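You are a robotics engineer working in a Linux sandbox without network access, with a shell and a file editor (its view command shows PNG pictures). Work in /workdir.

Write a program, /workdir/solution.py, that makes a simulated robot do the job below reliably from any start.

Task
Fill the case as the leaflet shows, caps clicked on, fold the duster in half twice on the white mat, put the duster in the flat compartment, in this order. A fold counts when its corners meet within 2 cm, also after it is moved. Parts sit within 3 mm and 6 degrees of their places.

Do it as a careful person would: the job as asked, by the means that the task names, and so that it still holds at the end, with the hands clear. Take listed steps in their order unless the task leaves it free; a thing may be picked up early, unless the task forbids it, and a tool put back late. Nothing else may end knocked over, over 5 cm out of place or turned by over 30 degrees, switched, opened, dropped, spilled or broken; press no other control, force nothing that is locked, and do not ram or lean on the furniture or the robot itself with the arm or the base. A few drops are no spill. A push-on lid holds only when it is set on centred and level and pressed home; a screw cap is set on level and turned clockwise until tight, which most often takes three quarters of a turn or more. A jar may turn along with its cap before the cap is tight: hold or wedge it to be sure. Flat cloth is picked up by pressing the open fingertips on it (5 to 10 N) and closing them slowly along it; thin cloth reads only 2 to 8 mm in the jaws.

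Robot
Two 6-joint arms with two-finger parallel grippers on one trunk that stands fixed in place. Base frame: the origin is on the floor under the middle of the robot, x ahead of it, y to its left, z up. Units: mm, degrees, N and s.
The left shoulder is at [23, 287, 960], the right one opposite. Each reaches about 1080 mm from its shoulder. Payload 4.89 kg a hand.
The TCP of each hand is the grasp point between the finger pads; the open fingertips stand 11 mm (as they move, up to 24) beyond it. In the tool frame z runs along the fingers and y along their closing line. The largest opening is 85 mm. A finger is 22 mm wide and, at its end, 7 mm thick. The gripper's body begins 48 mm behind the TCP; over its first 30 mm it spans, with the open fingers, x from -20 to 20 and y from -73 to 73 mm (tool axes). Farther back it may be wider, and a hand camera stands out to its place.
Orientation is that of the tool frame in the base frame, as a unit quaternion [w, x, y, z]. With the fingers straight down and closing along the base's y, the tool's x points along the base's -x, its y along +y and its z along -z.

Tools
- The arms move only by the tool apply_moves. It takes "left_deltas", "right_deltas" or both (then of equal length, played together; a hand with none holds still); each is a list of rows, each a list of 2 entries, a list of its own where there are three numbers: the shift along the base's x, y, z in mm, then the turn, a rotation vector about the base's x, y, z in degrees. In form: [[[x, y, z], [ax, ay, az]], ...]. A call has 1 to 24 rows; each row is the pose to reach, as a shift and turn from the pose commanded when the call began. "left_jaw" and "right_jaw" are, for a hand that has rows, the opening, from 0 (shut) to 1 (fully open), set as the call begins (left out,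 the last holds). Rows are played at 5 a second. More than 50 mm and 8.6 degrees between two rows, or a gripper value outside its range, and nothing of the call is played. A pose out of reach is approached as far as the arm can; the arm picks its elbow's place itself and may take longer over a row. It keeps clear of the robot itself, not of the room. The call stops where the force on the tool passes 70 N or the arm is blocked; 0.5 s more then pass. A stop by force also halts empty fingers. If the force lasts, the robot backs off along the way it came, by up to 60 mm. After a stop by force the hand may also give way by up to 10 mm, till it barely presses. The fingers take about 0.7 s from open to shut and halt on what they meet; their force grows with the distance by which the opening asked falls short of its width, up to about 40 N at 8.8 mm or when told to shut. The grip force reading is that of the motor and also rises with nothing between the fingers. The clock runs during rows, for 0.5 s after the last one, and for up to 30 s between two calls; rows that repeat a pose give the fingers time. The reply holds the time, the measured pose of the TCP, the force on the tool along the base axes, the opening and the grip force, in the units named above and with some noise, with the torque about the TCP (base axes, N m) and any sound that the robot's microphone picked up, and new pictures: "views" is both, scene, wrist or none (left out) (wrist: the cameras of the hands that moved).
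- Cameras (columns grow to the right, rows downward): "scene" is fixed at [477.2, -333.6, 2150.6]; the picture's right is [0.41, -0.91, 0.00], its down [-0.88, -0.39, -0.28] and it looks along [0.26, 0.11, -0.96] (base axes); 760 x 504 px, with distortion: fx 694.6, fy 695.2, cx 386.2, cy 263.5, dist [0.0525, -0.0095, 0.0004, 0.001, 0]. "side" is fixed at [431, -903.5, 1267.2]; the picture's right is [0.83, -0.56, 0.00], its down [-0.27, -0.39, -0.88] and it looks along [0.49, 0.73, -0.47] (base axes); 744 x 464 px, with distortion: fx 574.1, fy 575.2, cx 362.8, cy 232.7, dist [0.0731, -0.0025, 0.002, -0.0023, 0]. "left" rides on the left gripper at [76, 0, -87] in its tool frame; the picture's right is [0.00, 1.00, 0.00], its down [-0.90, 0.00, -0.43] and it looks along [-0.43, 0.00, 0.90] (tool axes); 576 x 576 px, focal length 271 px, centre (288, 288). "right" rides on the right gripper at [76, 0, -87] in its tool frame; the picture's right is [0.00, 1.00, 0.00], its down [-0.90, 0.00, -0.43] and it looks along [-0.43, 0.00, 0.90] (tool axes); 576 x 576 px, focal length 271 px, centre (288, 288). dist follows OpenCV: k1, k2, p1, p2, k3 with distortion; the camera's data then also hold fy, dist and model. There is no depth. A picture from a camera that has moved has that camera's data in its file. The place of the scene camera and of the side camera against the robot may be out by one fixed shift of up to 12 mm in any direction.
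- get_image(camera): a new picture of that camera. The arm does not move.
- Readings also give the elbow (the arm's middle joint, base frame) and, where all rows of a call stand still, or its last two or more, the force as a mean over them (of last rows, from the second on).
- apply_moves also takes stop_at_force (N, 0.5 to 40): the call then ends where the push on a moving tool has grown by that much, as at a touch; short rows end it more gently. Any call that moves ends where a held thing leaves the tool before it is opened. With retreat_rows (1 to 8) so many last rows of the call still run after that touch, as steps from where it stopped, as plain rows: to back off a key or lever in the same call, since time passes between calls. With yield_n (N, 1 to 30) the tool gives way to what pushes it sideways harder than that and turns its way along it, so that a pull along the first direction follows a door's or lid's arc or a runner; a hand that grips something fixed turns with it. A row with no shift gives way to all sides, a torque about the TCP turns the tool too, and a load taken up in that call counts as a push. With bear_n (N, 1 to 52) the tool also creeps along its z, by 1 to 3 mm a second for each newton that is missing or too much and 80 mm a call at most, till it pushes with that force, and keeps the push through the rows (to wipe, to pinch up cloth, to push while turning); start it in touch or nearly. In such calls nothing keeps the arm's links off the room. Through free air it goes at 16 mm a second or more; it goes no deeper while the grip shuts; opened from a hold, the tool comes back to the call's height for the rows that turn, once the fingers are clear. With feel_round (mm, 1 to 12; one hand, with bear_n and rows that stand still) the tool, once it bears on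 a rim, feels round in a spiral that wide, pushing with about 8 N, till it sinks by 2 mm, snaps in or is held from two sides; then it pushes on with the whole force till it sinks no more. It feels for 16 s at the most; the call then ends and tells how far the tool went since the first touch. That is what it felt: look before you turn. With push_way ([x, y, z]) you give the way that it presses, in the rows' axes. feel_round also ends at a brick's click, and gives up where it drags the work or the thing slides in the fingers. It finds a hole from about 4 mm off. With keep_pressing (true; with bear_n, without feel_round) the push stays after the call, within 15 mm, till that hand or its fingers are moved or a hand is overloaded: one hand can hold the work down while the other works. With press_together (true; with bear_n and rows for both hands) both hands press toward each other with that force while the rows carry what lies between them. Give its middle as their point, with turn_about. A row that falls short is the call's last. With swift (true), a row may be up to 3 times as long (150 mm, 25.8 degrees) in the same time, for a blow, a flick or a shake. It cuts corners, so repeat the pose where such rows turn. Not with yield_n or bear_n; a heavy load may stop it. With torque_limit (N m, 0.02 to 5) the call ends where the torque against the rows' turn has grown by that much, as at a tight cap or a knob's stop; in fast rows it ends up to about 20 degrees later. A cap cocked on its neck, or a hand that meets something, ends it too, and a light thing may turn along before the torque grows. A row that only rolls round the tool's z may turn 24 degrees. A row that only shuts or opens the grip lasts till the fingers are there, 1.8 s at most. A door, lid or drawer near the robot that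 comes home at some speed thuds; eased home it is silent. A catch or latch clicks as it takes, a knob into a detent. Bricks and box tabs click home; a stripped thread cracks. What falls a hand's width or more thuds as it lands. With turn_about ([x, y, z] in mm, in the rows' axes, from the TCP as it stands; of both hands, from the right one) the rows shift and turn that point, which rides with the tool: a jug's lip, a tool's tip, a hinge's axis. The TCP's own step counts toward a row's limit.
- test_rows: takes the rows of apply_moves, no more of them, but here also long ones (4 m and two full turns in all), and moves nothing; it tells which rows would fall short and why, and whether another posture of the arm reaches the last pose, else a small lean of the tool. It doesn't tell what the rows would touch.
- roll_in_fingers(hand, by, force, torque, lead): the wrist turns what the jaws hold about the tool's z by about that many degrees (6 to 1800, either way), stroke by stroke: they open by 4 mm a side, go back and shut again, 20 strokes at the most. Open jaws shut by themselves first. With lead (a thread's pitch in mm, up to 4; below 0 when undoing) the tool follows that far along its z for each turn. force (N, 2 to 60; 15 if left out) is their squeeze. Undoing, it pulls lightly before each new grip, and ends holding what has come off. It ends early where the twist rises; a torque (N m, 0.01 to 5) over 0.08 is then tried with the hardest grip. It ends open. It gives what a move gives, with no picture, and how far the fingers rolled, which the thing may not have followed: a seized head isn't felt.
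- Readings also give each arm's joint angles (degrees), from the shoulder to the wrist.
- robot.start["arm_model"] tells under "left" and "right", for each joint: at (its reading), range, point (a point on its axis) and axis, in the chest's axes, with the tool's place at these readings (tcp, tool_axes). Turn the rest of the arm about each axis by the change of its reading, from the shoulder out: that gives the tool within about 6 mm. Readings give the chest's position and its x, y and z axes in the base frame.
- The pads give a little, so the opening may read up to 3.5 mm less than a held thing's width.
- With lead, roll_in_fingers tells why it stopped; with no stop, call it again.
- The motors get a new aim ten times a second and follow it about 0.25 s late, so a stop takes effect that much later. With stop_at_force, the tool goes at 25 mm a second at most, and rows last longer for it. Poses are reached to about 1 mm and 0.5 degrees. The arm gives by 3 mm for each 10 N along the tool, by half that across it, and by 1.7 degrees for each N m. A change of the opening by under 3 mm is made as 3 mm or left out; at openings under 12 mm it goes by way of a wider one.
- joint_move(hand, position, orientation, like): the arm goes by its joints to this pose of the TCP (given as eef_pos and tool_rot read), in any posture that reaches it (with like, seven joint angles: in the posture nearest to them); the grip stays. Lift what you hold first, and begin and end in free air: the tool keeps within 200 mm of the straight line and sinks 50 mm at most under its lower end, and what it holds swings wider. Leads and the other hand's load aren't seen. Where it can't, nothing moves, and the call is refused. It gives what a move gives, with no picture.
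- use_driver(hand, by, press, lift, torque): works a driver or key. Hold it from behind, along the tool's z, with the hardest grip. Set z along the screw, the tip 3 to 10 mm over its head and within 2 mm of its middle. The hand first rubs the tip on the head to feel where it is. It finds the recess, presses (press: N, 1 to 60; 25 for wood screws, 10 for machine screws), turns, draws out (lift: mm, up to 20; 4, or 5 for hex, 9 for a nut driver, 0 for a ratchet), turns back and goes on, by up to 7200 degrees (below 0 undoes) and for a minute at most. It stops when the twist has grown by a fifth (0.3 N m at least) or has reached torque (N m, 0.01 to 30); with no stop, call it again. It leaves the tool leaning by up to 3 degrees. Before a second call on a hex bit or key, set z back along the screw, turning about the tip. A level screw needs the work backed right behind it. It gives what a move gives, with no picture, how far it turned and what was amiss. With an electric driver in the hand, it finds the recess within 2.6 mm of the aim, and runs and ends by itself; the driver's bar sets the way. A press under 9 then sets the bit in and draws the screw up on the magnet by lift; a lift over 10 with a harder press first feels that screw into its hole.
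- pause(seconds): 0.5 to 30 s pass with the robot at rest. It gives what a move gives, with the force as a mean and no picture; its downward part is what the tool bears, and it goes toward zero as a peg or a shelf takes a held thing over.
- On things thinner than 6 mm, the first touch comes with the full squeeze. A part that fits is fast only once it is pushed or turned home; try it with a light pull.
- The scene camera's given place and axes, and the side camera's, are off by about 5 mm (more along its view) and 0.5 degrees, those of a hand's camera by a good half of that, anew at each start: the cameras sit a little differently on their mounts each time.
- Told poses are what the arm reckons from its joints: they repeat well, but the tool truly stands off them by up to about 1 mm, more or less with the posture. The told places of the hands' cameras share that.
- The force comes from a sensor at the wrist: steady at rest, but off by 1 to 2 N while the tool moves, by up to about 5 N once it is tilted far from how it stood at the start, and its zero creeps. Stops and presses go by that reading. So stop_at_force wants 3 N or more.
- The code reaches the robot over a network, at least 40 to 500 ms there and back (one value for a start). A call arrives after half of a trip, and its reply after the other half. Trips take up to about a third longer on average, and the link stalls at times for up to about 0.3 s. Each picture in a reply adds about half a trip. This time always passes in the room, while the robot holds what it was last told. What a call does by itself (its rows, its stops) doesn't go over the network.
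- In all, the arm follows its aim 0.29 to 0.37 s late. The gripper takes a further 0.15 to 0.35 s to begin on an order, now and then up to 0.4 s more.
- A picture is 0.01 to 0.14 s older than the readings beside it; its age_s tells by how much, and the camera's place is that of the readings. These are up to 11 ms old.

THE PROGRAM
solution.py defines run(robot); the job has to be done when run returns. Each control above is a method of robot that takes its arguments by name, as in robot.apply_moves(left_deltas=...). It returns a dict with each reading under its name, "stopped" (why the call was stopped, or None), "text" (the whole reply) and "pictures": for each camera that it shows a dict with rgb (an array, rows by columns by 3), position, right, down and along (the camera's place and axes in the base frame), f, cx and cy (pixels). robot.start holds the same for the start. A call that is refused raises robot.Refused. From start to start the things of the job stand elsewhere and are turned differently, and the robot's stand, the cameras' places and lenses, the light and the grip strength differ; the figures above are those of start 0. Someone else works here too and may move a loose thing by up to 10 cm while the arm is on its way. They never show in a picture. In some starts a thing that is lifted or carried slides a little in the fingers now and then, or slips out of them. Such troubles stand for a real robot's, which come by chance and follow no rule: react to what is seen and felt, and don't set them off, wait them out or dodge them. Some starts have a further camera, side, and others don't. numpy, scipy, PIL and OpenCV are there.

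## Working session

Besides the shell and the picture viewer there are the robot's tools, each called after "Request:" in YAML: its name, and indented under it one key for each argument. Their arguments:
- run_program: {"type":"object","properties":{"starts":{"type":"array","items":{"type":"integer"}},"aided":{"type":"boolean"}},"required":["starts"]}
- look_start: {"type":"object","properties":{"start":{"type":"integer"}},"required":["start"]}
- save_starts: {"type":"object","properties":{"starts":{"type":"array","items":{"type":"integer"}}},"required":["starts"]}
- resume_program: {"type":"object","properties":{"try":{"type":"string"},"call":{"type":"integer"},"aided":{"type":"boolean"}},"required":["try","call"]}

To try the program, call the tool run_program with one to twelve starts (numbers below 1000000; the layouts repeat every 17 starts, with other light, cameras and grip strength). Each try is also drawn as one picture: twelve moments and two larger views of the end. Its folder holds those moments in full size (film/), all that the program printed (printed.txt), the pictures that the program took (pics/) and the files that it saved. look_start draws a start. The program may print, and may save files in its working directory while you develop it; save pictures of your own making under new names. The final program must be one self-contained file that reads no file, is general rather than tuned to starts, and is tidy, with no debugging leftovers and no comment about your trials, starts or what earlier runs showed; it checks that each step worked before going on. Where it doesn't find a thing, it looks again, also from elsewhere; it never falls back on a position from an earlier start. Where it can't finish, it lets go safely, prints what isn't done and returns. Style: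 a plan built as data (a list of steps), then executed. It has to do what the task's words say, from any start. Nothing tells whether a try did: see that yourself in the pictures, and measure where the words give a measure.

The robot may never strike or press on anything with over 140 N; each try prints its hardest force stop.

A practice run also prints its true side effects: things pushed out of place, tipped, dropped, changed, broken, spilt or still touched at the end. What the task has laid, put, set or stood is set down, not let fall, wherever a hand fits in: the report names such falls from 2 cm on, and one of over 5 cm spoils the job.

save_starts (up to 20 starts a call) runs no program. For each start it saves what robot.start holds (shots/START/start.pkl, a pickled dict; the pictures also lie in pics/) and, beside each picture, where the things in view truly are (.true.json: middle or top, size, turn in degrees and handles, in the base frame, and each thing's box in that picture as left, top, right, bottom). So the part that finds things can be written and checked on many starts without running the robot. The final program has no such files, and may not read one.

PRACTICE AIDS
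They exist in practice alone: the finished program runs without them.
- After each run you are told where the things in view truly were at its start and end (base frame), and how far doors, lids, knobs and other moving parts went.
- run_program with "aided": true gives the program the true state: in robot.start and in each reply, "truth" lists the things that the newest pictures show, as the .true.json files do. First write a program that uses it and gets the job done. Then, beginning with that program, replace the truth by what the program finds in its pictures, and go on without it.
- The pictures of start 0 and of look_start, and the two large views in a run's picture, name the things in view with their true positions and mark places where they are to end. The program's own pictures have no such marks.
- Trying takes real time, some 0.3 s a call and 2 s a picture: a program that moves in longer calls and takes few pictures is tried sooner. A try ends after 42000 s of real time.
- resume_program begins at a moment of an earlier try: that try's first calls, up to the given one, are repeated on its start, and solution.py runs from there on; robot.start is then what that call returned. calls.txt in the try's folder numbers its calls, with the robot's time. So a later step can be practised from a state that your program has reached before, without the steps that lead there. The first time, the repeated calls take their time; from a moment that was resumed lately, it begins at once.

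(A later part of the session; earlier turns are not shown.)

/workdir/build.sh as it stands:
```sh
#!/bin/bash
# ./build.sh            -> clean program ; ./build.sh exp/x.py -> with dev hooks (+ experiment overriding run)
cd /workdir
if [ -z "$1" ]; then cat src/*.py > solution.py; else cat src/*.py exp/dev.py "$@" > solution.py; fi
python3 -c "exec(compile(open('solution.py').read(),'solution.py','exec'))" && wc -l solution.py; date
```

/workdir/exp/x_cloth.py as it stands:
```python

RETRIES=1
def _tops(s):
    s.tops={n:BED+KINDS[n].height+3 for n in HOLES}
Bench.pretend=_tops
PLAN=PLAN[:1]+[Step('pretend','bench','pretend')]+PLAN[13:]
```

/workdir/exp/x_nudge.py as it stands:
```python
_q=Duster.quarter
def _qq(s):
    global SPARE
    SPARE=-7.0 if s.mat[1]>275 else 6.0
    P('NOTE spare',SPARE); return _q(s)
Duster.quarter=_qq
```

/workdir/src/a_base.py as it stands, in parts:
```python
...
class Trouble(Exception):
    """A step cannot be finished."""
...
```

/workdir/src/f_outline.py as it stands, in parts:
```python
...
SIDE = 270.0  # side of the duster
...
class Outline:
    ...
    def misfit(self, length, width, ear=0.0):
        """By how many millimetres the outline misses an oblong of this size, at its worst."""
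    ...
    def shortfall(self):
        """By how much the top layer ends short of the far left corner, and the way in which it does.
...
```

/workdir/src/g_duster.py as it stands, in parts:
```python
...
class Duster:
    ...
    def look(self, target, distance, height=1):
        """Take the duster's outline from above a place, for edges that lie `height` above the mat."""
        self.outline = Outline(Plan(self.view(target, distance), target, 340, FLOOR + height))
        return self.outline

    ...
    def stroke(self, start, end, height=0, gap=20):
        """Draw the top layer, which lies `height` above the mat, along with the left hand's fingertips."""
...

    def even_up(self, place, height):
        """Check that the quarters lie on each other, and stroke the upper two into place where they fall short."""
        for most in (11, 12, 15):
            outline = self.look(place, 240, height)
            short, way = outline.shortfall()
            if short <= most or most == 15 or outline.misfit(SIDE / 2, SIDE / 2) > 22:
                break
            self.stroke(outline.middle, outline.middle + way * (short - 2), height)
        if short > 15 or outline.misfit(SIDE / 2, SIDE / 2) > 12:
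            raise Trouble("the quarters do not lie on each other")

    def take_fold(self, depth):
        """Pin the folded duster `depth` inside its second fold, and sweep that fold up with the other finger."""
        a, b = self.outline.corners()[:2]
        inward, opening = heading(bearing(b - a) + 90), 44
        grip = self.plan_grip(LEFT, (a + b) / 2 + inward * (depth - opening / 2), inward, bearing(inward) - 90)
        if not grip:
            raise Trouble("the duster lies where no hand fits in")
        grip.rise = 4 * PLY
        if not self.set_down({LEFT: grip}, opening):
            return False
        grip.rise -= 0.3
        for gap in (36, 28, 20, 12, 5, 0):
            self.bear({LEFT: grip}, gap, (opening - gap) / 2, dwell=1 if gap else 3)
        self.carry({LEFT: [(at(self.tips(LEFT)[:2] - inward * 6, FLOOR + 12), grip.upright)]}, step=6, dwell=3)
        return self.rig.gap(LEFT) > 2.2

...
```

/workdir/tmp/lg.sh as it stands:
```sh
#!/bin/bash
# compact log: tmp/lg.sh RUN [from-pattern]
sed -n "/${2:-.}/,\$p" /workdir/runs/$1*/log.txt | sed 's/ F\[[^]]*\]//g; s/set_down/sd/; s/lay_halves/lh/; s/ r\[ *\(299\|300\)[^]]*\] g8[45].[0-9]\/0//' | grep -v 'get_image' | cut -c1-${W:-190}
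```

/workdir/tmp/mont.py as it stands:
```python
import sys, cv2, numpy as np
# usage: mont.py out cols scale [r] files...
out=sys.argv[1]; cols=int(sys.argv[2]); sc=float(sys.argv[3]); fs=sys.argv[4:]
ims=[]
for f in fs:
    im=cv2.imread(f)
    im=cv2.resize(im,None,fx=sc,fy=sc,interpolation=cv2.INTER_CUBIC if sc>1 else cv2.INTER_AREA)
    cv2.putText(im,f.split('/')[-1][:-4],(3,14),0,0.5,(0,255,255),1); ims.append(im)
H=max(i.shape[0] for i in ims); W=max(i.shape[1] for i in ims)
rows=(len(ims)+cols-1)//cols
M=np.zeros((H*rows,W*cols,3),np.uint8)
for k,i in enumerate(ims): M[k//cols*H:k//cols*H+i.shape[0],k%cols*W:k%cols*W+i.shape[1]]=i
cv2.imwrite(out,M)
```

```bash
cd /workdir && python3 - <<'E'
p='src/g_duster.py'; s=open(p).read()
a=s.index('    def even_up('); b=s.index('    def take_fold(')
s=s[:a]+'''    def even_up(self, place, height):
        """Check that the quarters lie on each other, and stroke the upper two into place where they fall short."""
        short, way = self.look(place, 240, height).shortfall()
        for _ in range(2):
            if short > 11 and self.outline.misfit(SIDE / 2, SIDE / 2) < 22:
                self.stroke(self.outline.middle, self.outline.middle + way * (short - 2), height)
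                short, way = self.look(place, 240, height).shortfall()
        if short > 15 or self.outline.misfit(SIDE / 2, SIDE / 2) > 12:
            raise Trouble("the quarters do not lie on each other")

'''+s[b:]
open(p,'w').write(s)
E
./build.sh exp/x_cloth.py exp/x_nudge.py && cat tmp/fake_air.py | head -70
```

```text
1838 solution.py
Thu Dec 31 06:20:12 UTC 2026
import sys; sys.path.insert(0,'/workdir/tmp')
from fake import *
import cv2, traceback
os.makedirs('/tmp/fk',exist_ok=True); os.chdir('/tmp/fk'); os.system('rm -f /tmp/fk/*')
G={}; exec(compile(open('/workdir/solution.py').read(),'solution.py','exec'),G); globals().update({k:v for k,v in G.items() if k[0]!='_'})
ST={}
class PP(Plan):
    def __init__(s,view,target,half,z):
        s.scale=1.0; s.origin=target[:2]-half; s.view=view; s.seen=np.ones((680,680),bool); im=np.full((680,680,3),200,np.uint8)
        cv2.fillPoly(im,[s.cell(ST['mat']+np.array(ST['shapes'].pop(0))).astype(np.int32)],(110,60,150)); s._rgb=im.astype(np.float32)
    rgb=property(lambda s:s._rgb)
G['Plan']=PP
class DD:
    def __init__(s,views,top): s.hold=top-UP*ST['len'].pop(0)+vec(10,-10,0); s.bearing=ST['bear']; s.offset=s.hold-top+vec(0,50,0)
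G['Dangle']=DD; Duster.follow_case=lambda s,*a:s.bench.case; Duster.lies_flat=lambda s:s.outline.cover>0.9; Outline.misfit=lambda *a:0; Rig.gap=(lambda g:lambda s,h:max(g(s,h),3))(Rig.gap); Duster.find=lambda s:s.look(s.mat,400); G['snap']=lambda *a:0
class F2(Fake):
    def apply_moves(s,**a):
        fr=[f.name for f in traceback.extract_stack()[:-1] if f.name not in('move','go','shift','stay','travel','view','run','follow','_c','wrapped','carry','call')][-1]
        rows={}
        for h in HANDS:
            if h+'_deltas' not in a: continue
            p0=np.array(s.r[h+'_eef_pos']); q=s.r[h+'_tool_rot']; r0=Ro.from_quat([*q[1:],q[0]]); arm=ST['rig'].arms[h]; last=arm.twist(p0,r0)
            for d,t in a[h+'_deltas']:
                p=p0+d; r=Ro.from_rotvec(t,degrees=True)*r0; tw=arm.twist(p,r); n=at(heading(arm.plane(p,r)[0]+90),0); z=r.apply(UP)
                w=p-z*242; end=w-100*unit(np.cross(z,n))
                m=ST['m'].setdefault((fr,h[0]),[999,0,0,0,9999,99,0]); m[0]=min(m[0],arm.slack(p,r)); m[1]=max(m[1],abs(tw)); m[2]=max(m[2],abs(tw-last)); m[3]=max(m[3],np.degrees(np.arcsin(abs(z@n)))); m[4]=min(m[4],end[2],w[2]); last=tw; m[6]=max(m[6],arm.bend(p,r)); m[5]=min(m[5],ST['b'].clearance(p,r,20,p[:2]+(200,0)))
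        return Fake.apply_moves(s,**a)
for k in map(int,sys.argv[1:]):
  ST['m']={}
  for bear,l0 in ((-80,200),(0,290),(60,250),(-40,200)):
    ST.update(bear=bear,len=[l0,350,350,350],shapes=[[(-40,-100),(30,-110),(40,100),(-30,110)],[(15,-160),(15,220),(-175,30)],[(15,-160),(115,-60),(115,120),(15,220),(-175,30)],[(15,-160),(205,30),(15,220),(-175,30)]])
    R=F2(k); rig,b,d=cloth_setup(R); ST['rig']=rig; ST['b']=b; ST['mat']=d.mat; rig.travel(PARKED,990); t0=rig.reading['t']
    d.spread(); t1=rig.reading['t']; ST['shapes']+=[(b.case.place(q)-d.mat) for q in ([(-150,76),(-15,76),(-15,340),(-150,340)],[(-150,205),(-15,205),(-15,340),(-150,340)],[(-130,-65),(5,-65),(5,65),(-130,65)])]; d.halve(); d.quarter(); d.stow()
  print('start',k,d.mat,d.hanger().round(),'time %.0f'%(rig.reading['t']-t0),' '.join('%s.%s%s'%(f,h,np.round(m).astype(int).tolist()) for (f,h),m in ST['m'].items() if os.environ.get('ALL') or m[0]<10 or m[1]>172 or m[2]>15 or m[3]>68 or m[5]<10 or m[4]<900 or m[6]>271).replace(', ',','))
```

```bash
cd /workdir && sed -i 's/Outline.misfit=lambda \*a:0;/Outline.misfit=lambda *a:0; Outline.shortfall=lambda s:(ST["short"].pop(0),vec(0,1));/; s/d.halve(); d.quarter(); d.stow()/ST["shapes"]+=ST["shapes"][-1:]; ST["short"]=[0,18,0]; d.halve(); d.quarter(); d.stow()/' tmp/fake_air.py && timeout 550 python3 tmp/fake_air.py 0 3 8 2>&1 | tail -20
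```

```text
start 0 [840. 150.] [ 743.  125. 1533.] time 190 let_go.r[49,73,0,10,1017,5,120] stroke.l[6,23,8,8,985,61,128] lay_halves.r[35,72,9,3,1014,5,120] take_end.l[16,22,1,50,939,-4,111] quarter.l[39,20,5,44,941,9,124]
start 3 [440.  50.] [ 640.  130. 1562.] time 191 catch.r[40,58,13,49,971,99,272] let_go.r[79,70,0,9,1016,5,153] lay_halves.r[79,71,10,0,1014,5,155] take_end.l[66,67,4,22,953,-4,108] quarter.l[53,63,7,45,941,10,178]
start 8 [790. 300.] [ 714.  157. 1535.] time 192 let_go.r[33,62,0,10,1004,5,118] lay_halves.r[31,61,9,3,1010,5,118] take_end.l[100,29,5,42,953,-4,105]
```

Request:
run_program:
  starts: [26,28,17,19,32,22]
  aided: true

```text
start 26: the program ran to its end; ended at 329 s after 165 calls; force stops 0; side effects: none; picture: runs/058_start26/film.png
truly, at the start (base frame, mm): eyepiece case middle [778.0, -107.0, 752.0], turned -90.0 degrees; red eyepiece middle [643.0, -353.0, 771.0], turned -162.0 degrees; yellow eyepiece middle [746.0, -294.0, 771.0], turned 19.0 degrees; blue eyepiece middle [684.0, -515.0, 771.0], turned -82.0 degrees; brass extender tube middle [712.0, -406.0, 779.0], turned 133.0 degrees; lens fluid bottle middle [645.0, -262.0, 780.0], turned 43.0 degrees; orange dust blower middle [842.0, -304.0, 791.0], turned 114.0 degrees; white eye cap middle [853.0, -410.0, 747.0], turned -128.0 degrees; white eye cap middle [747.0, -527.0, 747.0], turned -79.0 degrees; white eye cap middle [827.0, -480.0, 747.0], turned 3.0 degrees; green tube cap middle [572.0, -299.0, 747.0], turned -48.0 degrees; teal bottle cap middle [585.0, -396.0, 747.0], turned -65.0 degrees; duster middle [761.0, 246.0, 763.0], its own corners [[758.0, 330.0, 743.0], [792.0, 251.0, 743.0], [798.0, 130.0, 743.0], [719.0,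 229.0, 742.0]], 19% lying open; white mat top [740.0, 200.0, 742.0], turned -90.0 degrees; flat compartment top [712.0, -107.0, 745.0], turned -90.0 degrees
truly, at the end (base frame, mm): eyepiece case middle [778.0, -107.0, 752.0], turned -90.0 degrees; red eyepiece middle [643.0, -353.0, 771.0], turned -162.0 degrees; yellow eyepiece middle [746.0, -294.0, 771.0], turned 19.0 degrees; blue eyepiece middle [684.0, -515.0, 771.0], turned -82.0 degrees; brass extender tube middle [712.0, -406.0, 779.0], turned 133.0 degrees; lens fluid bottle middle [645.0, -262.0, 780.0], turned 43.0 degrees; orange dust blower middle [842.0, -304.0, 791.0], turned 114.0 degrees; white eye cap middle [853.0, -410.0, 747.0], turned -128.0 degrees; white eye cap middle [747.0, -527.0, 747.0], turned -79.0 degrees; white eye cap middle [827.0, -480.0, 747.0], turned 3.0 degrees; green tube cap middle [572.0, -299.0, 747.0], turned -48.0 degrees; teal bottle cap middle [585.0, -396.0, 747.0], turned -65.0 degrees; duster middle [708.0, -99.0, 748.0], its own corners [[769.0, -38.0, 746.0], [777.0, -34.0, 746.0], [775.0, -34.0, 747.0], [766.0, -35.0, 746.0]], 26% lying open; white mat top [740.0, 200.0, 742.0], turned -90.0 degrees; flat compartment top [712.0, -107.0, 745.0], turned -90.0 degrees
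Done.

start 28: the program ran to its end; ended at 688 s after 291 calls; force stops 0; side effects: none; picture: runs/058_start28/film.png
truly, at the start (base frame, mm): eyepiece case middle [770.0, 9.0, 752.0], turned -89.0 degrees; red eyepiece middle [849.0, -280.0, 771.0], turned 157.0 degrees; yellow eyepiece middle [827.0, -176.0, 771.0], turned -127.0 degrees; blue eyepiece middle [717.0, -277.0, 771.0], turned -16.0 degrees; brass extender tube middle [884.0, -412.0, 779.0], turned 15.0 degrees; lens fluid bottle middle [653.0, -278.0, 780.0], turned -25.0 degrees; orange dust blower middle [690.0, -205.0, 791.0], turned -51.0 degrees; white eye cap middle [619.0, -221.0, 747.0], turned -13.0 degrees; white eye cap middle [673.0, -416.0, 747.0], turned 161.0 degrees; white eye cap middle [759.0, -378.0, 747.0], turned -67.0 degrees; green tube cap middle [936.0, -280.0, 747.0], turned -129.0 degrees; teal bottle cap middle [617.0, -153.0, 747.0], turned -75.0 degrees; duster middle [761.0, 274.0, 761.0], its own corners [[726.0, 353.0, 743.0], [768.0, 281.0, 742.0], [838.0, 182.0, 743.0], [731.0, 239.0, 759.0]], 19% lying open; white mat top [790.0, 300.0, 742.0], turned -90.0 degrees; flat compartment top [704.0, 8.0, 745.0], turned -89.0 degrees
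truly, at the end (base frame, mm): eyepiece case middle [770.0, 9.0, 752.0], turned -89.0 degrees; red eyepiece middle [849.0, -280.0, 771.0], turned 157.0 degrees; yellow eyepiece middle [827.0, -176.0, 771.0], turned -127.0 degrees; blue eyepiece middle [717.0, -277.0, 771.0], turned -16.0 degrees; brass extender tube middle [884.0, -412.0, 779.0], turned 15.0 degrees; lens fluid bottle middle [653.0, -278.0, 780.0], turned -25.0 degrees; orange dust blower middle [690.0, -205.0, 791.0], turned -51.0 degrees; white eye cap middle [619.0, -221.0, 747.0], turned -13.0 degrees; white eye cap middle [673.0, -416.0, 747.0], turned 161.0 degrees; white eye cap middle [759.0, -378.0, 747.0], turned -67.0 degrees; green tube cap middle [936.0, -280.0, 747.0], turned -129.0 degrees; teal bottle cap middle [617.0, -153.0, 747.0], turned -75.0 degrees; duster middle [797.0, 329.0, 762.0], its own corners [[730.0, 284.0, 752.0], [798.0, 310.0, 765.0], [773.0, 336.0, 782.0], [767.0, 311.0, 743.0]], 17% lying open; white mat top [790.0, 300.0, 742.0], turned -90.0 degrees; flat compartment top [704.0, 8.0, 745.0], turned -89.0 degrees
Could not spread the duster: it could not be hung up by two corners.
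Could not spread the duster: it could not be hung up by two corners.
Not done: spread the duster; fold the duster in half; fold it in half again; put it in the compartment

start 17: the program ran to its end; ended at 317 s after 138 calls; force stops 0; side effects: none; picture: runs/058_start17/film.png
truly, at the start (base frame, mm): eyepiece case middle [882.0, -169.0, 752.0], turned -96.0 degrees; red eyepiece middle [910.0, -326.0, 771.0], turned -176.0 degrees; yellow eyepiece middle [762.0, -402.0, 771.0], turned -169.0 degrees; blue eyepiece middle [667.0, -198.0, 771.0], turned -129.0 degrees; brass extender tube middle [1026.0, -401.0, 779.0], turned 170.0 degrees; lens fluid bottle middle [706.0, -368.0, 780.0], turned 64.0 degrees; orange dust blower middle [855.0, -508.0, 791.0], turned 147.0 degrees; white eye cap middle [765.0, -501.0, 747.0], turned -102.0 degrees; white eye cap middle [832.0, -350.0, 747.0], turned -149.0 degrees; white eye cap middle [924.0, -410.0, 747.0], turned 7.0 degrees; green tube cap middle [992.0, -506.0, 747.0], turned 25.0 degrees; teal bottle cap middle [984.0, -344.0, 747.0], turned -167.0 degrees; duster middle [827.0, 130.0, 757.0], its own corners [[807.0, 209.0, 743.0], [818.0, 131.0, 743.0], [890.0, 9.0, 743.0], [773.0, 90.0, 743.0]], 23% lying open; white mat top [840.0, 150.0, 742.0], turned -90.0 degrees; flat compartment top [816.0, -162.0, 745.0], turned -96.0 degrees
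truly, at the end (base frame, mm): eyepiece case middle [882.0, -169.0, 752.0], turned -96.0 degrees; red eyepiece middle [910.0, -326.0, 771.0], turned -176.0 degrees; yellow eyepiece middle [762.0, -402.0, 771.0], turned -169.0 degrees; blue eyepiece middle [667.0, -198.0, 771.0], turned -129.0 degrees; brass extender tube middle [1026.0, -401.0, 779.0], turned 170.0 degrees; lens fluid bottle middle [706.0, -368.0, 780.0], turned 64.0 degrees; orange dust blower middle [855.0, -508.0, 791.0], turned 147.0 degrees; white eye cap middle [765.0, -501.0, 747.0], turned -102.0 degrees; white eye cap middle [832.0, -350.0, 747.0], turned -149.0 degrees; white eye cap middle [924.0, -410.0, 747.0], turned 7.0 degrees; green tube cap middle [992.0, -506.0, 747.0], turned 25.0 degrees; teal bottle cap middle [984.0, -344.0, 747.0], turned -167.0 degrees; duster middle [811.0, -155.0, 748.0], its own corners [[884.0, -100.0, 747.0], [886.0, -98.0, 748.0], [885.0, -98.0, 748.0], [880.0, -101.0, 746.0]], 26% lying open; white mat top [840.0, 150.0, 742.0], turned -90.0 degrees; flat compartment top [816.0, -162.0, 745.0], turned -96.0 degrees
Done.

start 19: the program ran to its end; ended at 558 s after 278 calls; force stops 0; side effects: none; picture: runs/058_start19/film.png
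truly, at the start (base frame, mm): eyepiece case middle [764.0, -46.0, 752.0], turned -93.0 degrees; red eyepiece middle [867.0, -246.0, 771.0], turned 109.0 degrees; yellow eyepiece middle [614.0, -194.0, 771.0], turned 170.0 degrees; blue eyepiece middle [718.0, -220.0, 771.0], turned -8.0 degrees; brass extender tube middle [647.0, -425.0, 779.0], turned 129.0 degrees; lens fluid bottle middle [716.0, -460.0, 780.0], turned -49.0 degrees; orange dust blower middle [795.0, -255.0, 791.0], turned 131.0 degrees; white eye cap middle [867.0, -346.0, 747.0], turned 74.0 degrees; white eye cap middle [803.0, -464.0, 747.0], turned -20.0 degrees; white eye cap middle [957.0, -351.0, 747.0], turned -157.0 degrees; green tube cap middle [676.0, -324.0, 747.0], turned 45.0 degrees; teal bottle cap middle [584.0, -329.0, 747.0], turned 177.0 degrees; duster middle [703.0, 275.0, 757.0], its own corners [[680.0, 369.0, 743.0], [696.0, 294.0, 742.0], [772.0, 164.0, 743.0], [765.0, 194.0, 743.0]], 22% lying open; white mat top [740.0, 250.0, 742.0], turned -90.0 degrees; flat compartment top [698.0, -43.0, 745.0], turned -93.0 degrees
truly, at the end (base frame, mm): eyepiece case middle [764.0, -46.0, 752.0], turned -93.0 degrees; red eyepiece middle [867.0, -246.0, 771.0], turned 109.0 degrees; yellow eyepiece middle [614.0, -194.0, 771.0], turned 170.0 degrees; blue eyepiece middle [718.0, -220.0, 771.0], turned -8.0 degrees; brass extender tube middle [647.0, -425.0, 779.0], turned 129.0 degrees; lens fluid bottle middle [716.0, -460.0, 780.0], turned -49.0 degrees; orange dust blower middle [795.0, -255.0, 791.0], turned 131.0 degrees; white eye cap middle [867.0, -346.0, 747.0], turned 74.0 degrees; white eye cap middle [803.0, -464.0, 747.0], turned -20.0 degrees; white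 eye cap middle [957.0, -351.0, 747.0], turned -157.0 degrees; green tube cap middle [676.0, -324.0, 747.0], turned 45.0 degrees; teal bottle cap middle [584.0, -329.0, 747.0], turned 177.0 degrees; duster middle [797.0, 279.0, 749.0], its own corners [[722.0, 113.0, 754.0], [802.0, 305.0, 761.0], [838.0, 447.0, 741.0], [678.0, 336.0, 745.0]], 44% lying open; white mat top [740.0, 250.0, 742.0], turned -90.0 degrees; flat compartment top [698.0, -43.0, 745.0], turned -93.0 degrees
Could not spread the duster: it does not lie flat.
Could not spread the duster: it does not lie flat.
Not done: spread the duster; fold the duster in half; fold it in half again; put it in the compartment

start 32: the program ran to its end; ended at 296 s after 137 calls; force stops 0; side effects: none; picture: runs/058_start32/film.png
truly, at the start (base frame, mm): eyepiece case middle [775.0, -100.0, 752.0], turned -92.0 degrees; red eyepiece middle [892.0, -417.0, 771.0], turned -176.0 degrees; yellow eyepiece middle [689.0, -433.0, 771.0], turned -85.0 degrees; blue eyepiece middle [732.0, -260.0, 771.0], turned -96.0 degrees; brass extender tube middle [673.0, -321.0, 779.0], turned 17.0 degrees; lens fluid bottle middle [934.0, -265.0, 780.0], turned 29.0 degrees; orange dust blower middle [1028.0, -268.0, 791.0], turned -85.0 degrees; white eye cap middle [823.0, -439.0, 747.0], turned -130.0 degrees; white eye cap middle [798.0, -275.0, 747.0], turned -129.0 degrees; white eye cap middle [908.0, -343.0, 747.0], turned 11.0 degrees; green tube cap middle [992.0, -344.0, 747.0], turned 125.0 degrees; teal bottle cap middle [628.0, -418.0, 747.0], turned -164.0 degrees; duster middle [773.0, 221.0, 761.0], its own corners [[782.0, 305.0, 743.0], [807.0, 227.0, 753.0], [798.0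, 107.0, 743.0], [811.0, 131.0, 748.0]], 21% lying open; white mat top [790.0, 200.0, 742.0], turned -90.0 degrees; flat compartment top [709.0, -98.0, 745.0], turned -92.0 degrees
truly, at the end (base frame, mm): eyepiece case middle [775.0, -100.0, 752.0], turned -92.0 degrees; red eyepiece middle [892.0, -417.0, 771.0], turned -176.0 degrees; yellow eyepiece middle [689.0, -433.0, 771.0], turned -85.0 degrees; blue eyepiece middle [732.0, -260.0, 771.0], turned -96.0 degrees; brass extender tube middle [673.0, -321.0, 779.0], turned 17.0 degrees; lens fluid bottle middle [934.0, -265.0, 780.0], turned 29.0 degrees; orange dust blower middle [1028.0, -268.0, 791.0], turned -85.0 degrees; white eye cap middle [823.0, -439.0, 747.0], turned -130.0 degrees; white eye cap middle [798.0, -275.0, 747.0], turned -129.0 degrees; white eye cap middle [908.0, -343.0, 747.0], turned 11.0 degrees; green tube cap middle [992.0, -344.0, 747.0], turned 125.0 degrees; teal bottle cap middle [628.0, -418.0, 747.0], turned -164.0 degrees; duster middle [704.0, -92.0, 748.0], its own corners [[770.0, -34.0, 746.0], [777.0, -28.0, 746.0], [777.0, -29.0, 747.0], [768.0, -33.0, 746.0]], 26% lying open; white mat top [790.0, 200.0, 742.0], turned -90.0 degrees; flat compartment top [709.0, -98.0, 745.0], turned -92.0 degrees
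Done.

start 22: the program ran to its end; ended at 313 s after 137 calls; force stops 0; side effects: none; picture: runs/058_start22/film.png
truly, at the start (base frame, mm): eyepiece case middle [706.0, 8.0, 752.0], turned -91.0 degrees; red eyepiece middle [734.0, -131.0, 771.0], turned -99.0 degrees; yellow eyepiece middle [537.0, -158.0, 771.0], turned 73.0 degrees; blue eyepiece middle [600.0, -347.0, 771.0], turned -162.0 degrees; brass extender tube middle [621.0, -174.0, 779.0], turned -69.0 degrees; lens fluid bottle middle [660.0, -415.0, 780.0], turned -82.0 degrees; orange dust blower middle [797.0, -269.0, 791.0], turned 5.0 degrees; white eye cap middle [581.0, -244.0, 747.0], turned 66.0 degrees; white eye cap middle [672.0, -280.0, 747.0], turned -41.0 degrees; white eye cap middle [791.0, -343.0, 747.0], turned 142.0 degrees; green tube cap middle [887.0, -373.0, 747.0], turned -173.0 degrees; teal bottle cap middle [526.0, -374.0, 747.0], turned -104.0 degrees; duster middle [695.0, 292.0, 759.0], its own corners [[704.0, 370.0, 743.0], [727.0, 308.0, 745.0], [719.0, 171.0, 743.0], [706.0, 313.0, 778.0]], 19% lying open; white mat top [690.0, 300.0, 742.0], turned -90.0 degrees; flat compartment top [640.0, 9.0, 745.0], turned -91.0 degrees
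truly, at the end (base frame, mm): eyepiece case middle [706.0, 8.0, 752.0], turned -91.0 degrees; red eyepiece middle [734.0, -131.0, 771.0], turned -99.0 degrees; yellow eyepiece middle [537.0, -158.0, 771.0], turned 73.0 degrees; blue eyepiece middle [600.0, -347.0, 771.0], turned -162.0 degrees; brass extender tube middle [621.0, -174.0, 779.0], turned -69.0 degrees; lens fluid bottle middle [660.0, -415.0, 780.0], turned -82.0 degrees; orange dust blower middle [797.0, -269.0, 791.0], turned 5.0 degrees; white eye cap middle [581.0, -244.0, 747.0], turned 66.0 degrees; white eye cap middle [672.0, -280.0, 747.0], turned -41.0 degrees; white eye cap middle [791.0, -343.0, 747.0], turned 142.0 degrees; green tube cap middle [887.0, -373.0, 747.0], turned -173.0 degrees; teal bottle cap middle [526.0, -374.0, 747.0], turned -104.0 degrees; duster middle [631.0, 15.0, 748.0], its own corners [[695.0, 81.0, 746.0], [695.0, 83.0, 747.0], [695.0, 82.0, 748.0], [692.0, 80.0, 746.0]], 26% lying open; white mat top [690.0, 300.0, 742.0], turned -90.0 degrees; flat compartment top [640.0, 9.0, 745.0], turned -91.0 degrees
Done.
```

```bash
cd /workdir && N=0 python3 tmp/sum.py 058 | cut -c1-520
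```

```text
== 058_start17
 locate_mat
spread [o022 0.22]
 pluck (True, 'L1.6/33')
   o037 len 295 end [ 23 43 -291] bearing 70 true 1 [-0 1 0]  catch (True, '', 'R1.6/33', [18, -0, 1])
   o051 len 354 end [ -11 41 -351] bearing 25 true 3 [-2 0 -2]  catch (True, 'tent', 'L1.6/34', [17, 0, -0])
NOTE level span 330 [[-45, -6, -168], [18, -191, 0], [13, 5, -171], [-39, 189, 0]]
lay_triangle unroll [o063 0.56] stroke [o070 0.80] stroke [o077 0.93] [261,258,269,271] gaps [5,47,6,3]  [[-102,4,1],[7,0,1],[0,1,0],[9,1,0]] mis6.1
halve L2.0/33(-0.3 0) R2.0/34(-0.0 0) lay_halves lay_halves [o100 0.50] [135,270,132,269] gaps [0,1,2,1] [5,8,265,269,270,273] [[2,6,2],[1,8,24],[-5,4,20],[-2,3,1]] mis2.9
NOTE spare 6.0
quarter take_end lean 22 L2.0/34 [o117 0.25] [136,134,133,141] gaps [2,1,2,6] [4,5,5,7,9,11] [[1,-3,2],[4,0,3],[1,4,2],[-3,-6,1]] short0 mis6.0
stow <<#127 STOP 2 (left hand): the held thing left the tool>> take_fold True D23 L5.2/4 [o135 0.25] [139,135,135,136] gaps [2,1,0,5] [1,2,3,4,6,7] [[4,0,5],[6,2,6],[5,2,6],[0,-1,4]] short0 mis5.1 put_back
NOTE Done.
== 058_start19
 locate_mat
spread [o030 0.21]
 pluck (True, 'L2.4/32')
   o045 len 238 end [ -13 -47 -233] bearing -45 true 1 [ 48 -11 9]  catch (False, '', 'R0/26', [35, -11, 45])
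   o058 len 238 end [ -19 -44 -233] bearing -45 true 1 [ 51 -11 8]  catch (False, '', 'R0/27', [37, -11, 45])
   o071 len 238 end [ -17 -45 -233] bearing -45 true 1 [ 48 -10 8]  catch (False, '', 'R0/24', [-32, -21, 11])
   o084 len 237 end [ -11 -45 -233] bearing -45 true 1 [42 -9 8]  catch (True, '', 'R1.7/33', [35, -13, 47])
   o098 len 338 end [ 33 -0 -336] bearing 35 true 2 [-4 2 -2]  catch (True, '', 'L1.7/33', [19, -0, 2])
   o112 len 357 end [ -18 -22 -356] bearing -85 true 0 [-1 -2 -3]  catch (True, '', 'R1.7/33', [16, -0, -2])
   o127 len 359 end [ -16 17 -358] bearing 5 true 2 [-5 -1 -2]  catch (True, '', 'L1.7/33', [15, 0, -3])
   o141 len 355 end [ -24 -18 -353] bearing 50 true 0 [-2 -1 -4]  catch (True, '', 'R1.7/32', [16, -0, -1])
   o155 len 357 end [ -18 24 -356] bearing 35 true 2 [-4 1 -3]  catch (True, 'tent', 'L1.7/33', [19, -1, -1])
NOTE level span 333 [[25, -193, -1], [-6, 0, -177], [-50, 187, -1], [-5, 26, -147]]
lay_triangle unroll [o167 0.49] stroke [o174 0.52] stroke [o181 0.73] stroke [o188 0.82]
NOTE Could not spread the duster: it does not lie flat.
spread [o190 0.82] L1.9/25(-0.3 0)
 pluck (True, 'L1.9/25')
   o208 len 260 end [ -43 -18 -256] bearing -60 true 0 [-13 -11 7]  catch (True, '', 'R1.9/33', [-1, 0, -1])
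   o222 len 343 end [ 34 -15 -341] bearing 85 true 2 [-3 -1 -3]  catch (True, '', 'L1.9/33', [23, -0, 8])
   o236 len 347 end [ -17 -16 -346] bearing -85 true 0 [-6 1 -4]  catch (True, '', 'R1.7/33', [22, -0, -3])
   o251 len 352 end [ -36 55 -346] bearing -90 true 2 [-1 1 -3]  catch (True, 'tent', 'L1.9/33', [23, 0, 10])
NOTE level span 329 [[28, -196, -1], [-2, 4, -165], [-37, 185, -1], [6, -2, -137]]
lay_triangle unroll [o263 0.43] stroke [o270 0.50] stroke [o277 0.44]
NOTE Could not spread the duster: it does not lie flat. put_back
NOTE Not done: spread the duster; fold the duster in half; fold it in half again; put it in the compartment
== 058_start22
 locate_mat
spread [o022 0.18]
 pluck (True, 'L2/29')
   o037 len 281 end [ 35 41 -276] bearing -5 true 1 [ 3 -1 -1]  catch (True, '', 'R1.6/29', [20, 0, 8])
   o051 len 348 end [ -35 18 -346] bearing -35 true 3 [-6 3 -2]  catch (True, 'tent', 'L1.6/29', [20, 0, 8])
NOTE level span 324 [[-36, -10, -170], [33, -186, 1], [53, 12, -175], [-41, 184, 0]]
lay_triangle unroll [o063 0.57] stroke [o070 0.80] stroke [o077 0.92] [272,257,256,270] gaps [4,3,43,7]  [[-90,5,1],[4,-4,1],[-1,0,-1],[10,-1,-1]] mis7.3
halve L2.0/29(-0.2 0) R2.9/5(-0.0 0) lay_halves lay_halves [o100 0.50] [140,271,130,264] gaps [1,1,3,1] [4,4,268,269,271,272] [[1,3,2],[-3,6,26],[-5,3,25],[-3,2,1]] mis7.6
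NOTE spare -7.0
quarter take_end lean 0 L2.0/29 [o117 0.25] [136,135,133,136] gaps [1,2,2,3] [2,2,3,3,4,4] [[2,0,1],[1,2,2],[0,1,3],[-2,-1,1]] short0 mis2.6
stow take_fold True D23 L2.9/29 [o134 0.25] [134,137,135,132] gaps [1,2,2,3] [1,2,2,3,4,4] [[1,-1,4],[1,1,5],[1,0,6],[-2,-2,4]] short0 mis3.1 put_back
NOTE Done.
== 058_start26
 locate_mat
spread [o022 0.19]
 pluck (True, 'L2.4/19')
   o037 len 257 end [ 35 22 -253] bearing -5 true 1 [ 5 -1 -0]  catch (True, '', 'R1.5/29', [21, -0, 11])
   o051 len 270 end [ -67 -16 -261] bearing 65 true 2 [55 30 16]  catch (True, '', 'L2/12', [34, -44, 76])
   o065 len 266 end [ -23 -28 -264] bearing -20 true 1 [-2 1 -2]  catch (True, 'tent', 'R1.5/29', [12, -0, -6])
   o079 len 353 end [ -3 37 -351] bearing -10 true 3 [-6 1 -2]  catch (True, 'tent', 'L1.5/28', [16, -0, -4])
NOTE level span 329 [[-46, -4, -179], [20, -191, 0], [28, 8, -167], [-53, 184, 0]]
lay_triangle unroll [o091 0.49] stroke [o098 0.73] stroke [o105 0.91] [258,260,266,267] gaps [6,46,6,3]  [[-98,4,1],[8,-1,1],[-1,-1,1],[7,0,-1]] mis6.4
halve L2.0/29(-0.1 0) R2.8/5(-0.2 0) lay_halves lay_halves [o128 0.49] [140,268,128,264] gaps [1,1,2,1] [4,4,269,270,272,273] [[1,7,2],[-4,3,22],[-7,2,20],[-1,4,1]] mis7.8
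NOTE spare 6.0
quarter take_end lean 0 L2.0/28 [o145 0.26] [136,138,134,141] gaps [2,1,2,4] [4,4,14,16,17,19] [[-2,-12,2],[3,3,1],[-1,2,2],[-4,-15,1]] short0 mis6.1
stow take_fold True D23 L2.8/28 [o162 0.25] [133,134,142,132] gaps [1,4,3,9] [2,4,7,9,9,11] [[-7,-4,4],[1,0,4],[-1,0,5],[-10,-1,4]] short0 mis9.5 put_back
NOTE Done.
== 058_start28
 locate_mat
spread [o022 0.18]
 pluck (True, 'L1.6/33')
   o034 len 305 end [ -15 -32 -303] bearing -35 true 1 [-1 -2 -3]  catch (True, '', 'R1.9/33', [3, 0, -12])
   o048 len 280 end [ 15 47 -276] bearing 80 true 3 [-53 -88 27]  catch (True, 'tent', 'L1.9/33', [-5, -76, 38])
   o063 len 281 end [ -41 -34 -275] bearing -45 true 1 [ 1 3 -0]  catch (True, 'tent', 'R1.9/32', [1, 0, -2])
   o077 len 277 end [ -4 46 -273] bearing 80 true 0 [-34 -79 30]  catch (True, 'tent', 'L2.4/32', [-7, -36, 22])
   o091 len 274 end [ -21 -63 -266] bearing -65 true 1 [ 2 -8 -1]  catch (True, 'tent', 'R1.9/33', [3, 0, 1])
   o105 len 282 end [ 5 49 -278] bearing 60 true 3 [ -8 -73 24]  catch (True, 'tent', 'L1.9/33', [-31, -60, -24])
   o119 len 280 end [ -1 -61 -273] bearing -55 true 1 [-4 -3 -3]  catch (True, 'tent', 'R1.9/33', [3, 0, 2])
   o133 len 276 end [ 15 61 -268] bearing 5 true 3 [-37 -65 20]  catch (True, 'tent', 'L2.9/4', [-4, -18, 42])
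   o147 len 271 end [ 16 -48 -266] bearing -60 true 1 [-2 -2 -1]  catch (True, 'tent', 'R2.9/3', [4, 0, -3])
NOTE Could not spread the duster: it could not be hung up by two corners.
spread [o163 0.14]
 pluck (True, 'L2.9/33')
   o175 len 132 end [ 24 -22 -128] bearing -20 true 0 [ 9 10 26]  catch (False, '', 'R0/24', [-19, 7, 17])
   o188 len 134 end [ 27 -24 -129] bearing -20 true 0 [ 6 12 27]  catch (False, '', 'R0/26', [-20, 9, 15])
   o201 len 133 end [ 26 -22 -128] bearing -20 true 0 [ 7 10 26]  catch (False, '', 'R0/26', [-19, 8, 15])
   o214 len 134 end [ 27 -24 -129] bearing -20 true 0 [ 6 12 28]  catch (False, '', 'R0/25', [-21, 9, 16])
   o227 len 133 end [ 24 -22 -129] bearing -25 true 0 [ 9 10 27]  catch (False, '', 'R0/26', [-19, 8, 18])
   o240 len 133 end [ 25 -23 -128] bearing -25 true 0 [ 9 10 27]  catch (False, '', 'R0/23', [-19, 7, 19])
   o253 len 132 end [ 32 -23 -126] bearing -20 true 0 [ 0 11 25]  catch (False, '', 'R0/25', [-22, 9, 11])
   o266 len 133 end [ 25 -22 -128] bearing -25 true 0 [ 9 11 27]  catch (False, '', 'R0/26', [-19, 7, 17])
   o279 len 134 end [ 20 -24 -131] bearing -25 true 0 [13 12 30]  catch (False, '', 'R0/26', [-19, 8, 22])
NOTE Could not spread the duster: it could not be hung up by two corners. put_back
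NOTE Not done: spread the duster; fold the duster in half; fold it in half again; put it in the compartment
== 058_start32
 locate_mat
spread [o022 0.21]
 pluck (True, 'L1.6/36')
   o037 len 287 end [ 7 -60 -281] bearing 10 true 1 [ 0 0 -2]  catch (True, '', 'R1.6/35', [20, 0, 3])
   o051 len 349 end [ -7 39 -346] bearing 25 true 3 [-4 1 -3]  catch (True, 'tent', 'L1.6/36', [18, -0, -2])
NOTE level span 326 [[-44, -9, -168], [28, -190, 0], [10, 7, -172], [-47, 186, 0]]
lay_triangle unroll [o063 0.55] stroke [o070 0.79] stroke [o077 0.93] [260,259,269,270] gaps [5,47,7,3]  [[-100,7,2],[6,-3,1],[-2,-1,0],[9,0,-1]] mis6.9
halve L3.2/5(-0.3 0) R2.0/36(-0.0 0) lay_halves lay_halves [o100 0.50] [139,271,127,267] gaps [0,1,2,0] [4,7,266,268,271,273] [[2,4,2],[0,8,25],[-5,3,24],[-1,2,1]] mis7.4
NOTE spare 6.0
quarter take_end lean 0 L2.8/13 [o117 0.26] [136,139,133,143] gaps [3,0,3,4] [4,4,17,19,20,22] [[-2,-16,2],[3,0,1],[0,3,1],[-5,-18,1]] short0 mis8.4
stow take_fold True D23 L4.4/5 [o134 0.26] [136,136,140,135] gaps [1,4,3,8] [1,2,9,9,10,10] [[-6,-5,4],[1,1,4],[1,0,5],[-8,-4,4]] short0 mis8.2 put_back
NOTE Done.
```

```bash
cd /workdir && python3 tmp/mont.py tmp/m.png 4 0.8 runs/058_start28/o034.png runs/058_start28/o048.png runs/058_start28/o063.png runs/058_start28/o077.png runs/058_start28/o133.png runs/058_start28/o175.png runs/058_start19/o045.png runs/058_start26/o051.png;  grep -E "get_image" runs/058_start28/log.txt | sed -n '10,26p' | cut -c1-200; for r in 057_start17 057_start20 057_start28 058_start17 058_start22 058_start26 058_start32; do echo $r; grep "quarter/take_end" runs/$r/log.txt | sed -n 2,3p | cut -c1-70; done
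```

```text
#20 t=39 r=107 locate_mat/sight_mat get_image [[726,353,743],[768,281,742],[838,182,743],[731,239,759]] 0.19 z803 
#22 t=41 r=112 find/look get_image [[726,353,743],[768,281,742],[838,182,743],[731,239,759]] 0.19 z803 
#30 t=64 r=265 hang_by_diagonal/inspect get_image [[748,183,1340],[698,123,1170],[687,128,1174],[763,121,1381]] 0.12 z1469 
#32 t=66 r=282 hang_by_diagonal/inspect get_image [[748,182,1340],[698,123,1170],[688,128,1174],[763,121,1381]] 0.12 z1469 
#34 t=69 r=299 hang_by_diagonal/inspect get_image [[748,183,1340],[698,123,1170],[687,128,1174],[763,121,1381]] 0.12 z1469 
#44 t=96 r=525 hang_by_diagonal/inspect get_image [[676,75,1293],[709,100,1545],[694,99,1542],[682,82,1282]] 0.11 z1545 
#46 t=99 r=541 hang_by_diagonal/inspect get_image [[675,74,1293],[708,100,1545],[694,99,1542],[682,82,1282]] 0.11 z1545 
#48 t=101 r=562 hang_by_diagonal/inspect get_image [[676,75,1293],[709,100,1545],[694,99,1542],[682,82,1282]] 0.11 z1545 
#59 t=136 r=944 hang_by_diagonal/inspect get_image [[747,223,1474],[669,156,1255],[666,159,1263],[763,233,1462]] 0.10 z1547 
#61 t=139 r=974 hang_by_diagonal/inspect get_image [[747,223,1474],[668,157,1255],[665,160,1263],[762,233,1462]] 0.10 z1547 
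#63 t=142 r=1008 hang_by_diagonal/inspect get_image [[747,223,1474],[669,156,1255],[666,159,1263],[763,232,1462]] 0.10 z1547 
#73 t=170 r=1268 hang_by_diagonal/inspect get_image [[681,94,1287],[703,106,1543],[701,108,1540],[706,81,1282]] 0.11 z1543 
#75 t=172 r=1287 hang_by_diagonal/inspect get_image [[681,94,1288],[703,106,1543],[701,108,1540],[706,81,1283]] 0.11 z1543 
#77 t=175 r=1306 hang_by_diagonal/inspect get_image [[681,94,1288],[702,106,1543],[701,108,1540],[706,81,1282]] 0.11 z1543 
#87 t=207 r=1580 hang_by_diagonal/inspect get_image [[665,233,1488],[691,116,1265],[688,118,1275],[710,202,1499]] 0.10 z1554 
#89 t=209 r=1601 hang_by_diagonal/inspect get_image [[664,233,1488],[690,116,1265],[687,119,1275],[710,202,1499]] 0.10 z1554 
#91 t=212 r=1626 hang_by_diagonal/inspect get_image [[664,233,1488],[691,116,1265],[688,119,1275],[710,201,1499]] 0.10 z1554 
057_start17
#104 t=256 r=2291 quarter/take_end  l[792.8 -94.6 783.8] F[ 0 -1  2] g
#105 t=258 r=2306 quarter/take_end  l[795.6 -71.3 797.4] F[ 0 -1  2] g
057_start20
#115 t=258 r=2076 quarter/take_end  l[ 358.7 -184.1  782.7] F[-2  0  0
#116 t=260 r=2090 quarter/take_end  l[ 359.  -161.6  796.4] F[-1  0  0
057_start28
#117 t=262 r=2243 quarter/take_end  l[663.4  74.4 783.1] F[ 0 -1  1] g
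#118 t=264 r=2262 quarter/take_end  l[663.3  99.9 796.2] F[0 0 0] g43.
058_start17
#104 t=246 r=1514 quarter/take_end  l[795.8 -91.  788.7] F[ 0 -1  3] g
#105 t=249 r=1527 quarter/take_end  l[798.2 -62.9 801.5] F[ 0 -2  2] g
058_start22
#104 t=244 r=1551 quarter/take_end  l[624.7  81.1 785.7] F[ 0 -1  0] g
#105 t=247 r=1563 quarter/take_end  l[625.1 108.4 800.1] F[ 0 -1 -1] g
058_start26
#132 t=270 r=2049 quarter/take_end  l[697.3 -33.1 785.7] F[0 0 2] g60.
#133 t=272 r=2064 quarter/take_end  l[697.5  -7.4 799.3] F[0 0 1] g60.
058_start32
#104 t=230 r=1412 quarter/take_end  l[695.3 -24.5 786.7] F[ 1  0 -1] g
#105 t=233 r=1425 quarter/take_end  l[696.8   3.  799.2] F[ 1  0 -1] g
```

View /workdir/tmp/m.png

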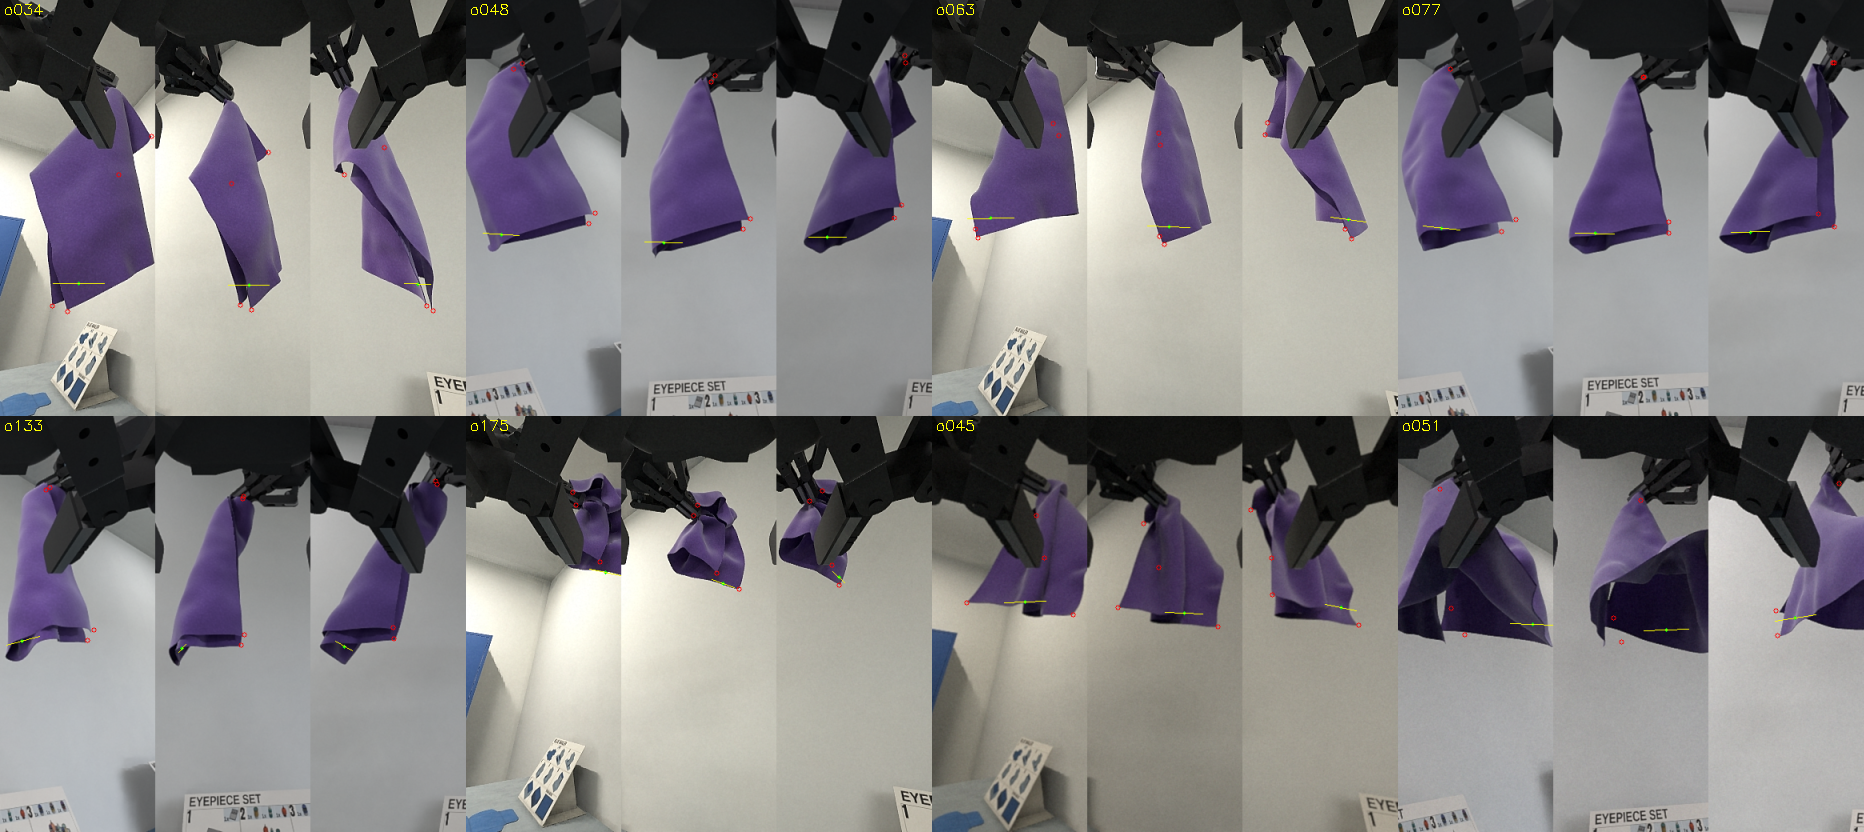

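```bash
cd /workdir && python3 tmp/mont.py tmp/m.png 5 0.65 runs/058_start19/o155.png runs/058_start19/o167.png runs/058_start19/o174.png runs/058_start19/o181.png runs/058_start19/o188.png runs/058_start19/o251.png runs/058_start19/o263.png runs/058_start19/o270.png runs/058_start19/o277.png runs/058_start28/o163.png runs/057_start23/o069.png runs/057_start21/o200.png runs/056_start10/o282.png runs/058_start32/o051.png runs/058_start17/o051.png;  W=200 tmp/lg.sh 058_start19 'NOTE level' | head -8
```

```text
NOTE level span 333 [[25, -193, -1], [-6, 0, -177], [-50, 187, -1], [-5, 26, -147]]
===== lay_triangle []
#162 t=315 r=2428 lay_triangle/carry  l[531.  458.4 966.2] g1.7/32 r[530.  105.8 966.3] g1.7/32 [[532,91,962],[543,271,780],[534,476,961],[539,307,794]] 0.18 z983 
#163 t=318 r=2463 lay_triangle/carry  l[740.7 452.9 783.6] g1.7/33 r[741.  112.2 783.3] g1.7/33 [[741,97,782],[568,280,742],[740,471,782],[585,302,743]] 0.46 z796 
===== unroll []
#164 t=320 r=2475 unroll/let_go  l[740.5 453.  783.6] g29.5/0 r[740.9 112.2 783.2] g30.5/0 [[726,97,777],[568,280,742],[739,470,767],[585,302,743]] 0.49 z788 
#165 t=321 r=2481 unroll/let_go  l[740.6 453.  844. ] g29.5/0 r[740.9 112.2 843.5] g30.5/0 [[734,89,765],[568,280,742],[754,476,741],[585,302,743]] 0.51 z776 
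#166 t=327 r=2490 unroll/look  l[ 766.7  279.7 1082.4] g85.2/0 [[734,89,765],[568,280,742],[754,476,741],[585,302,743]] 0.51 z776 
```

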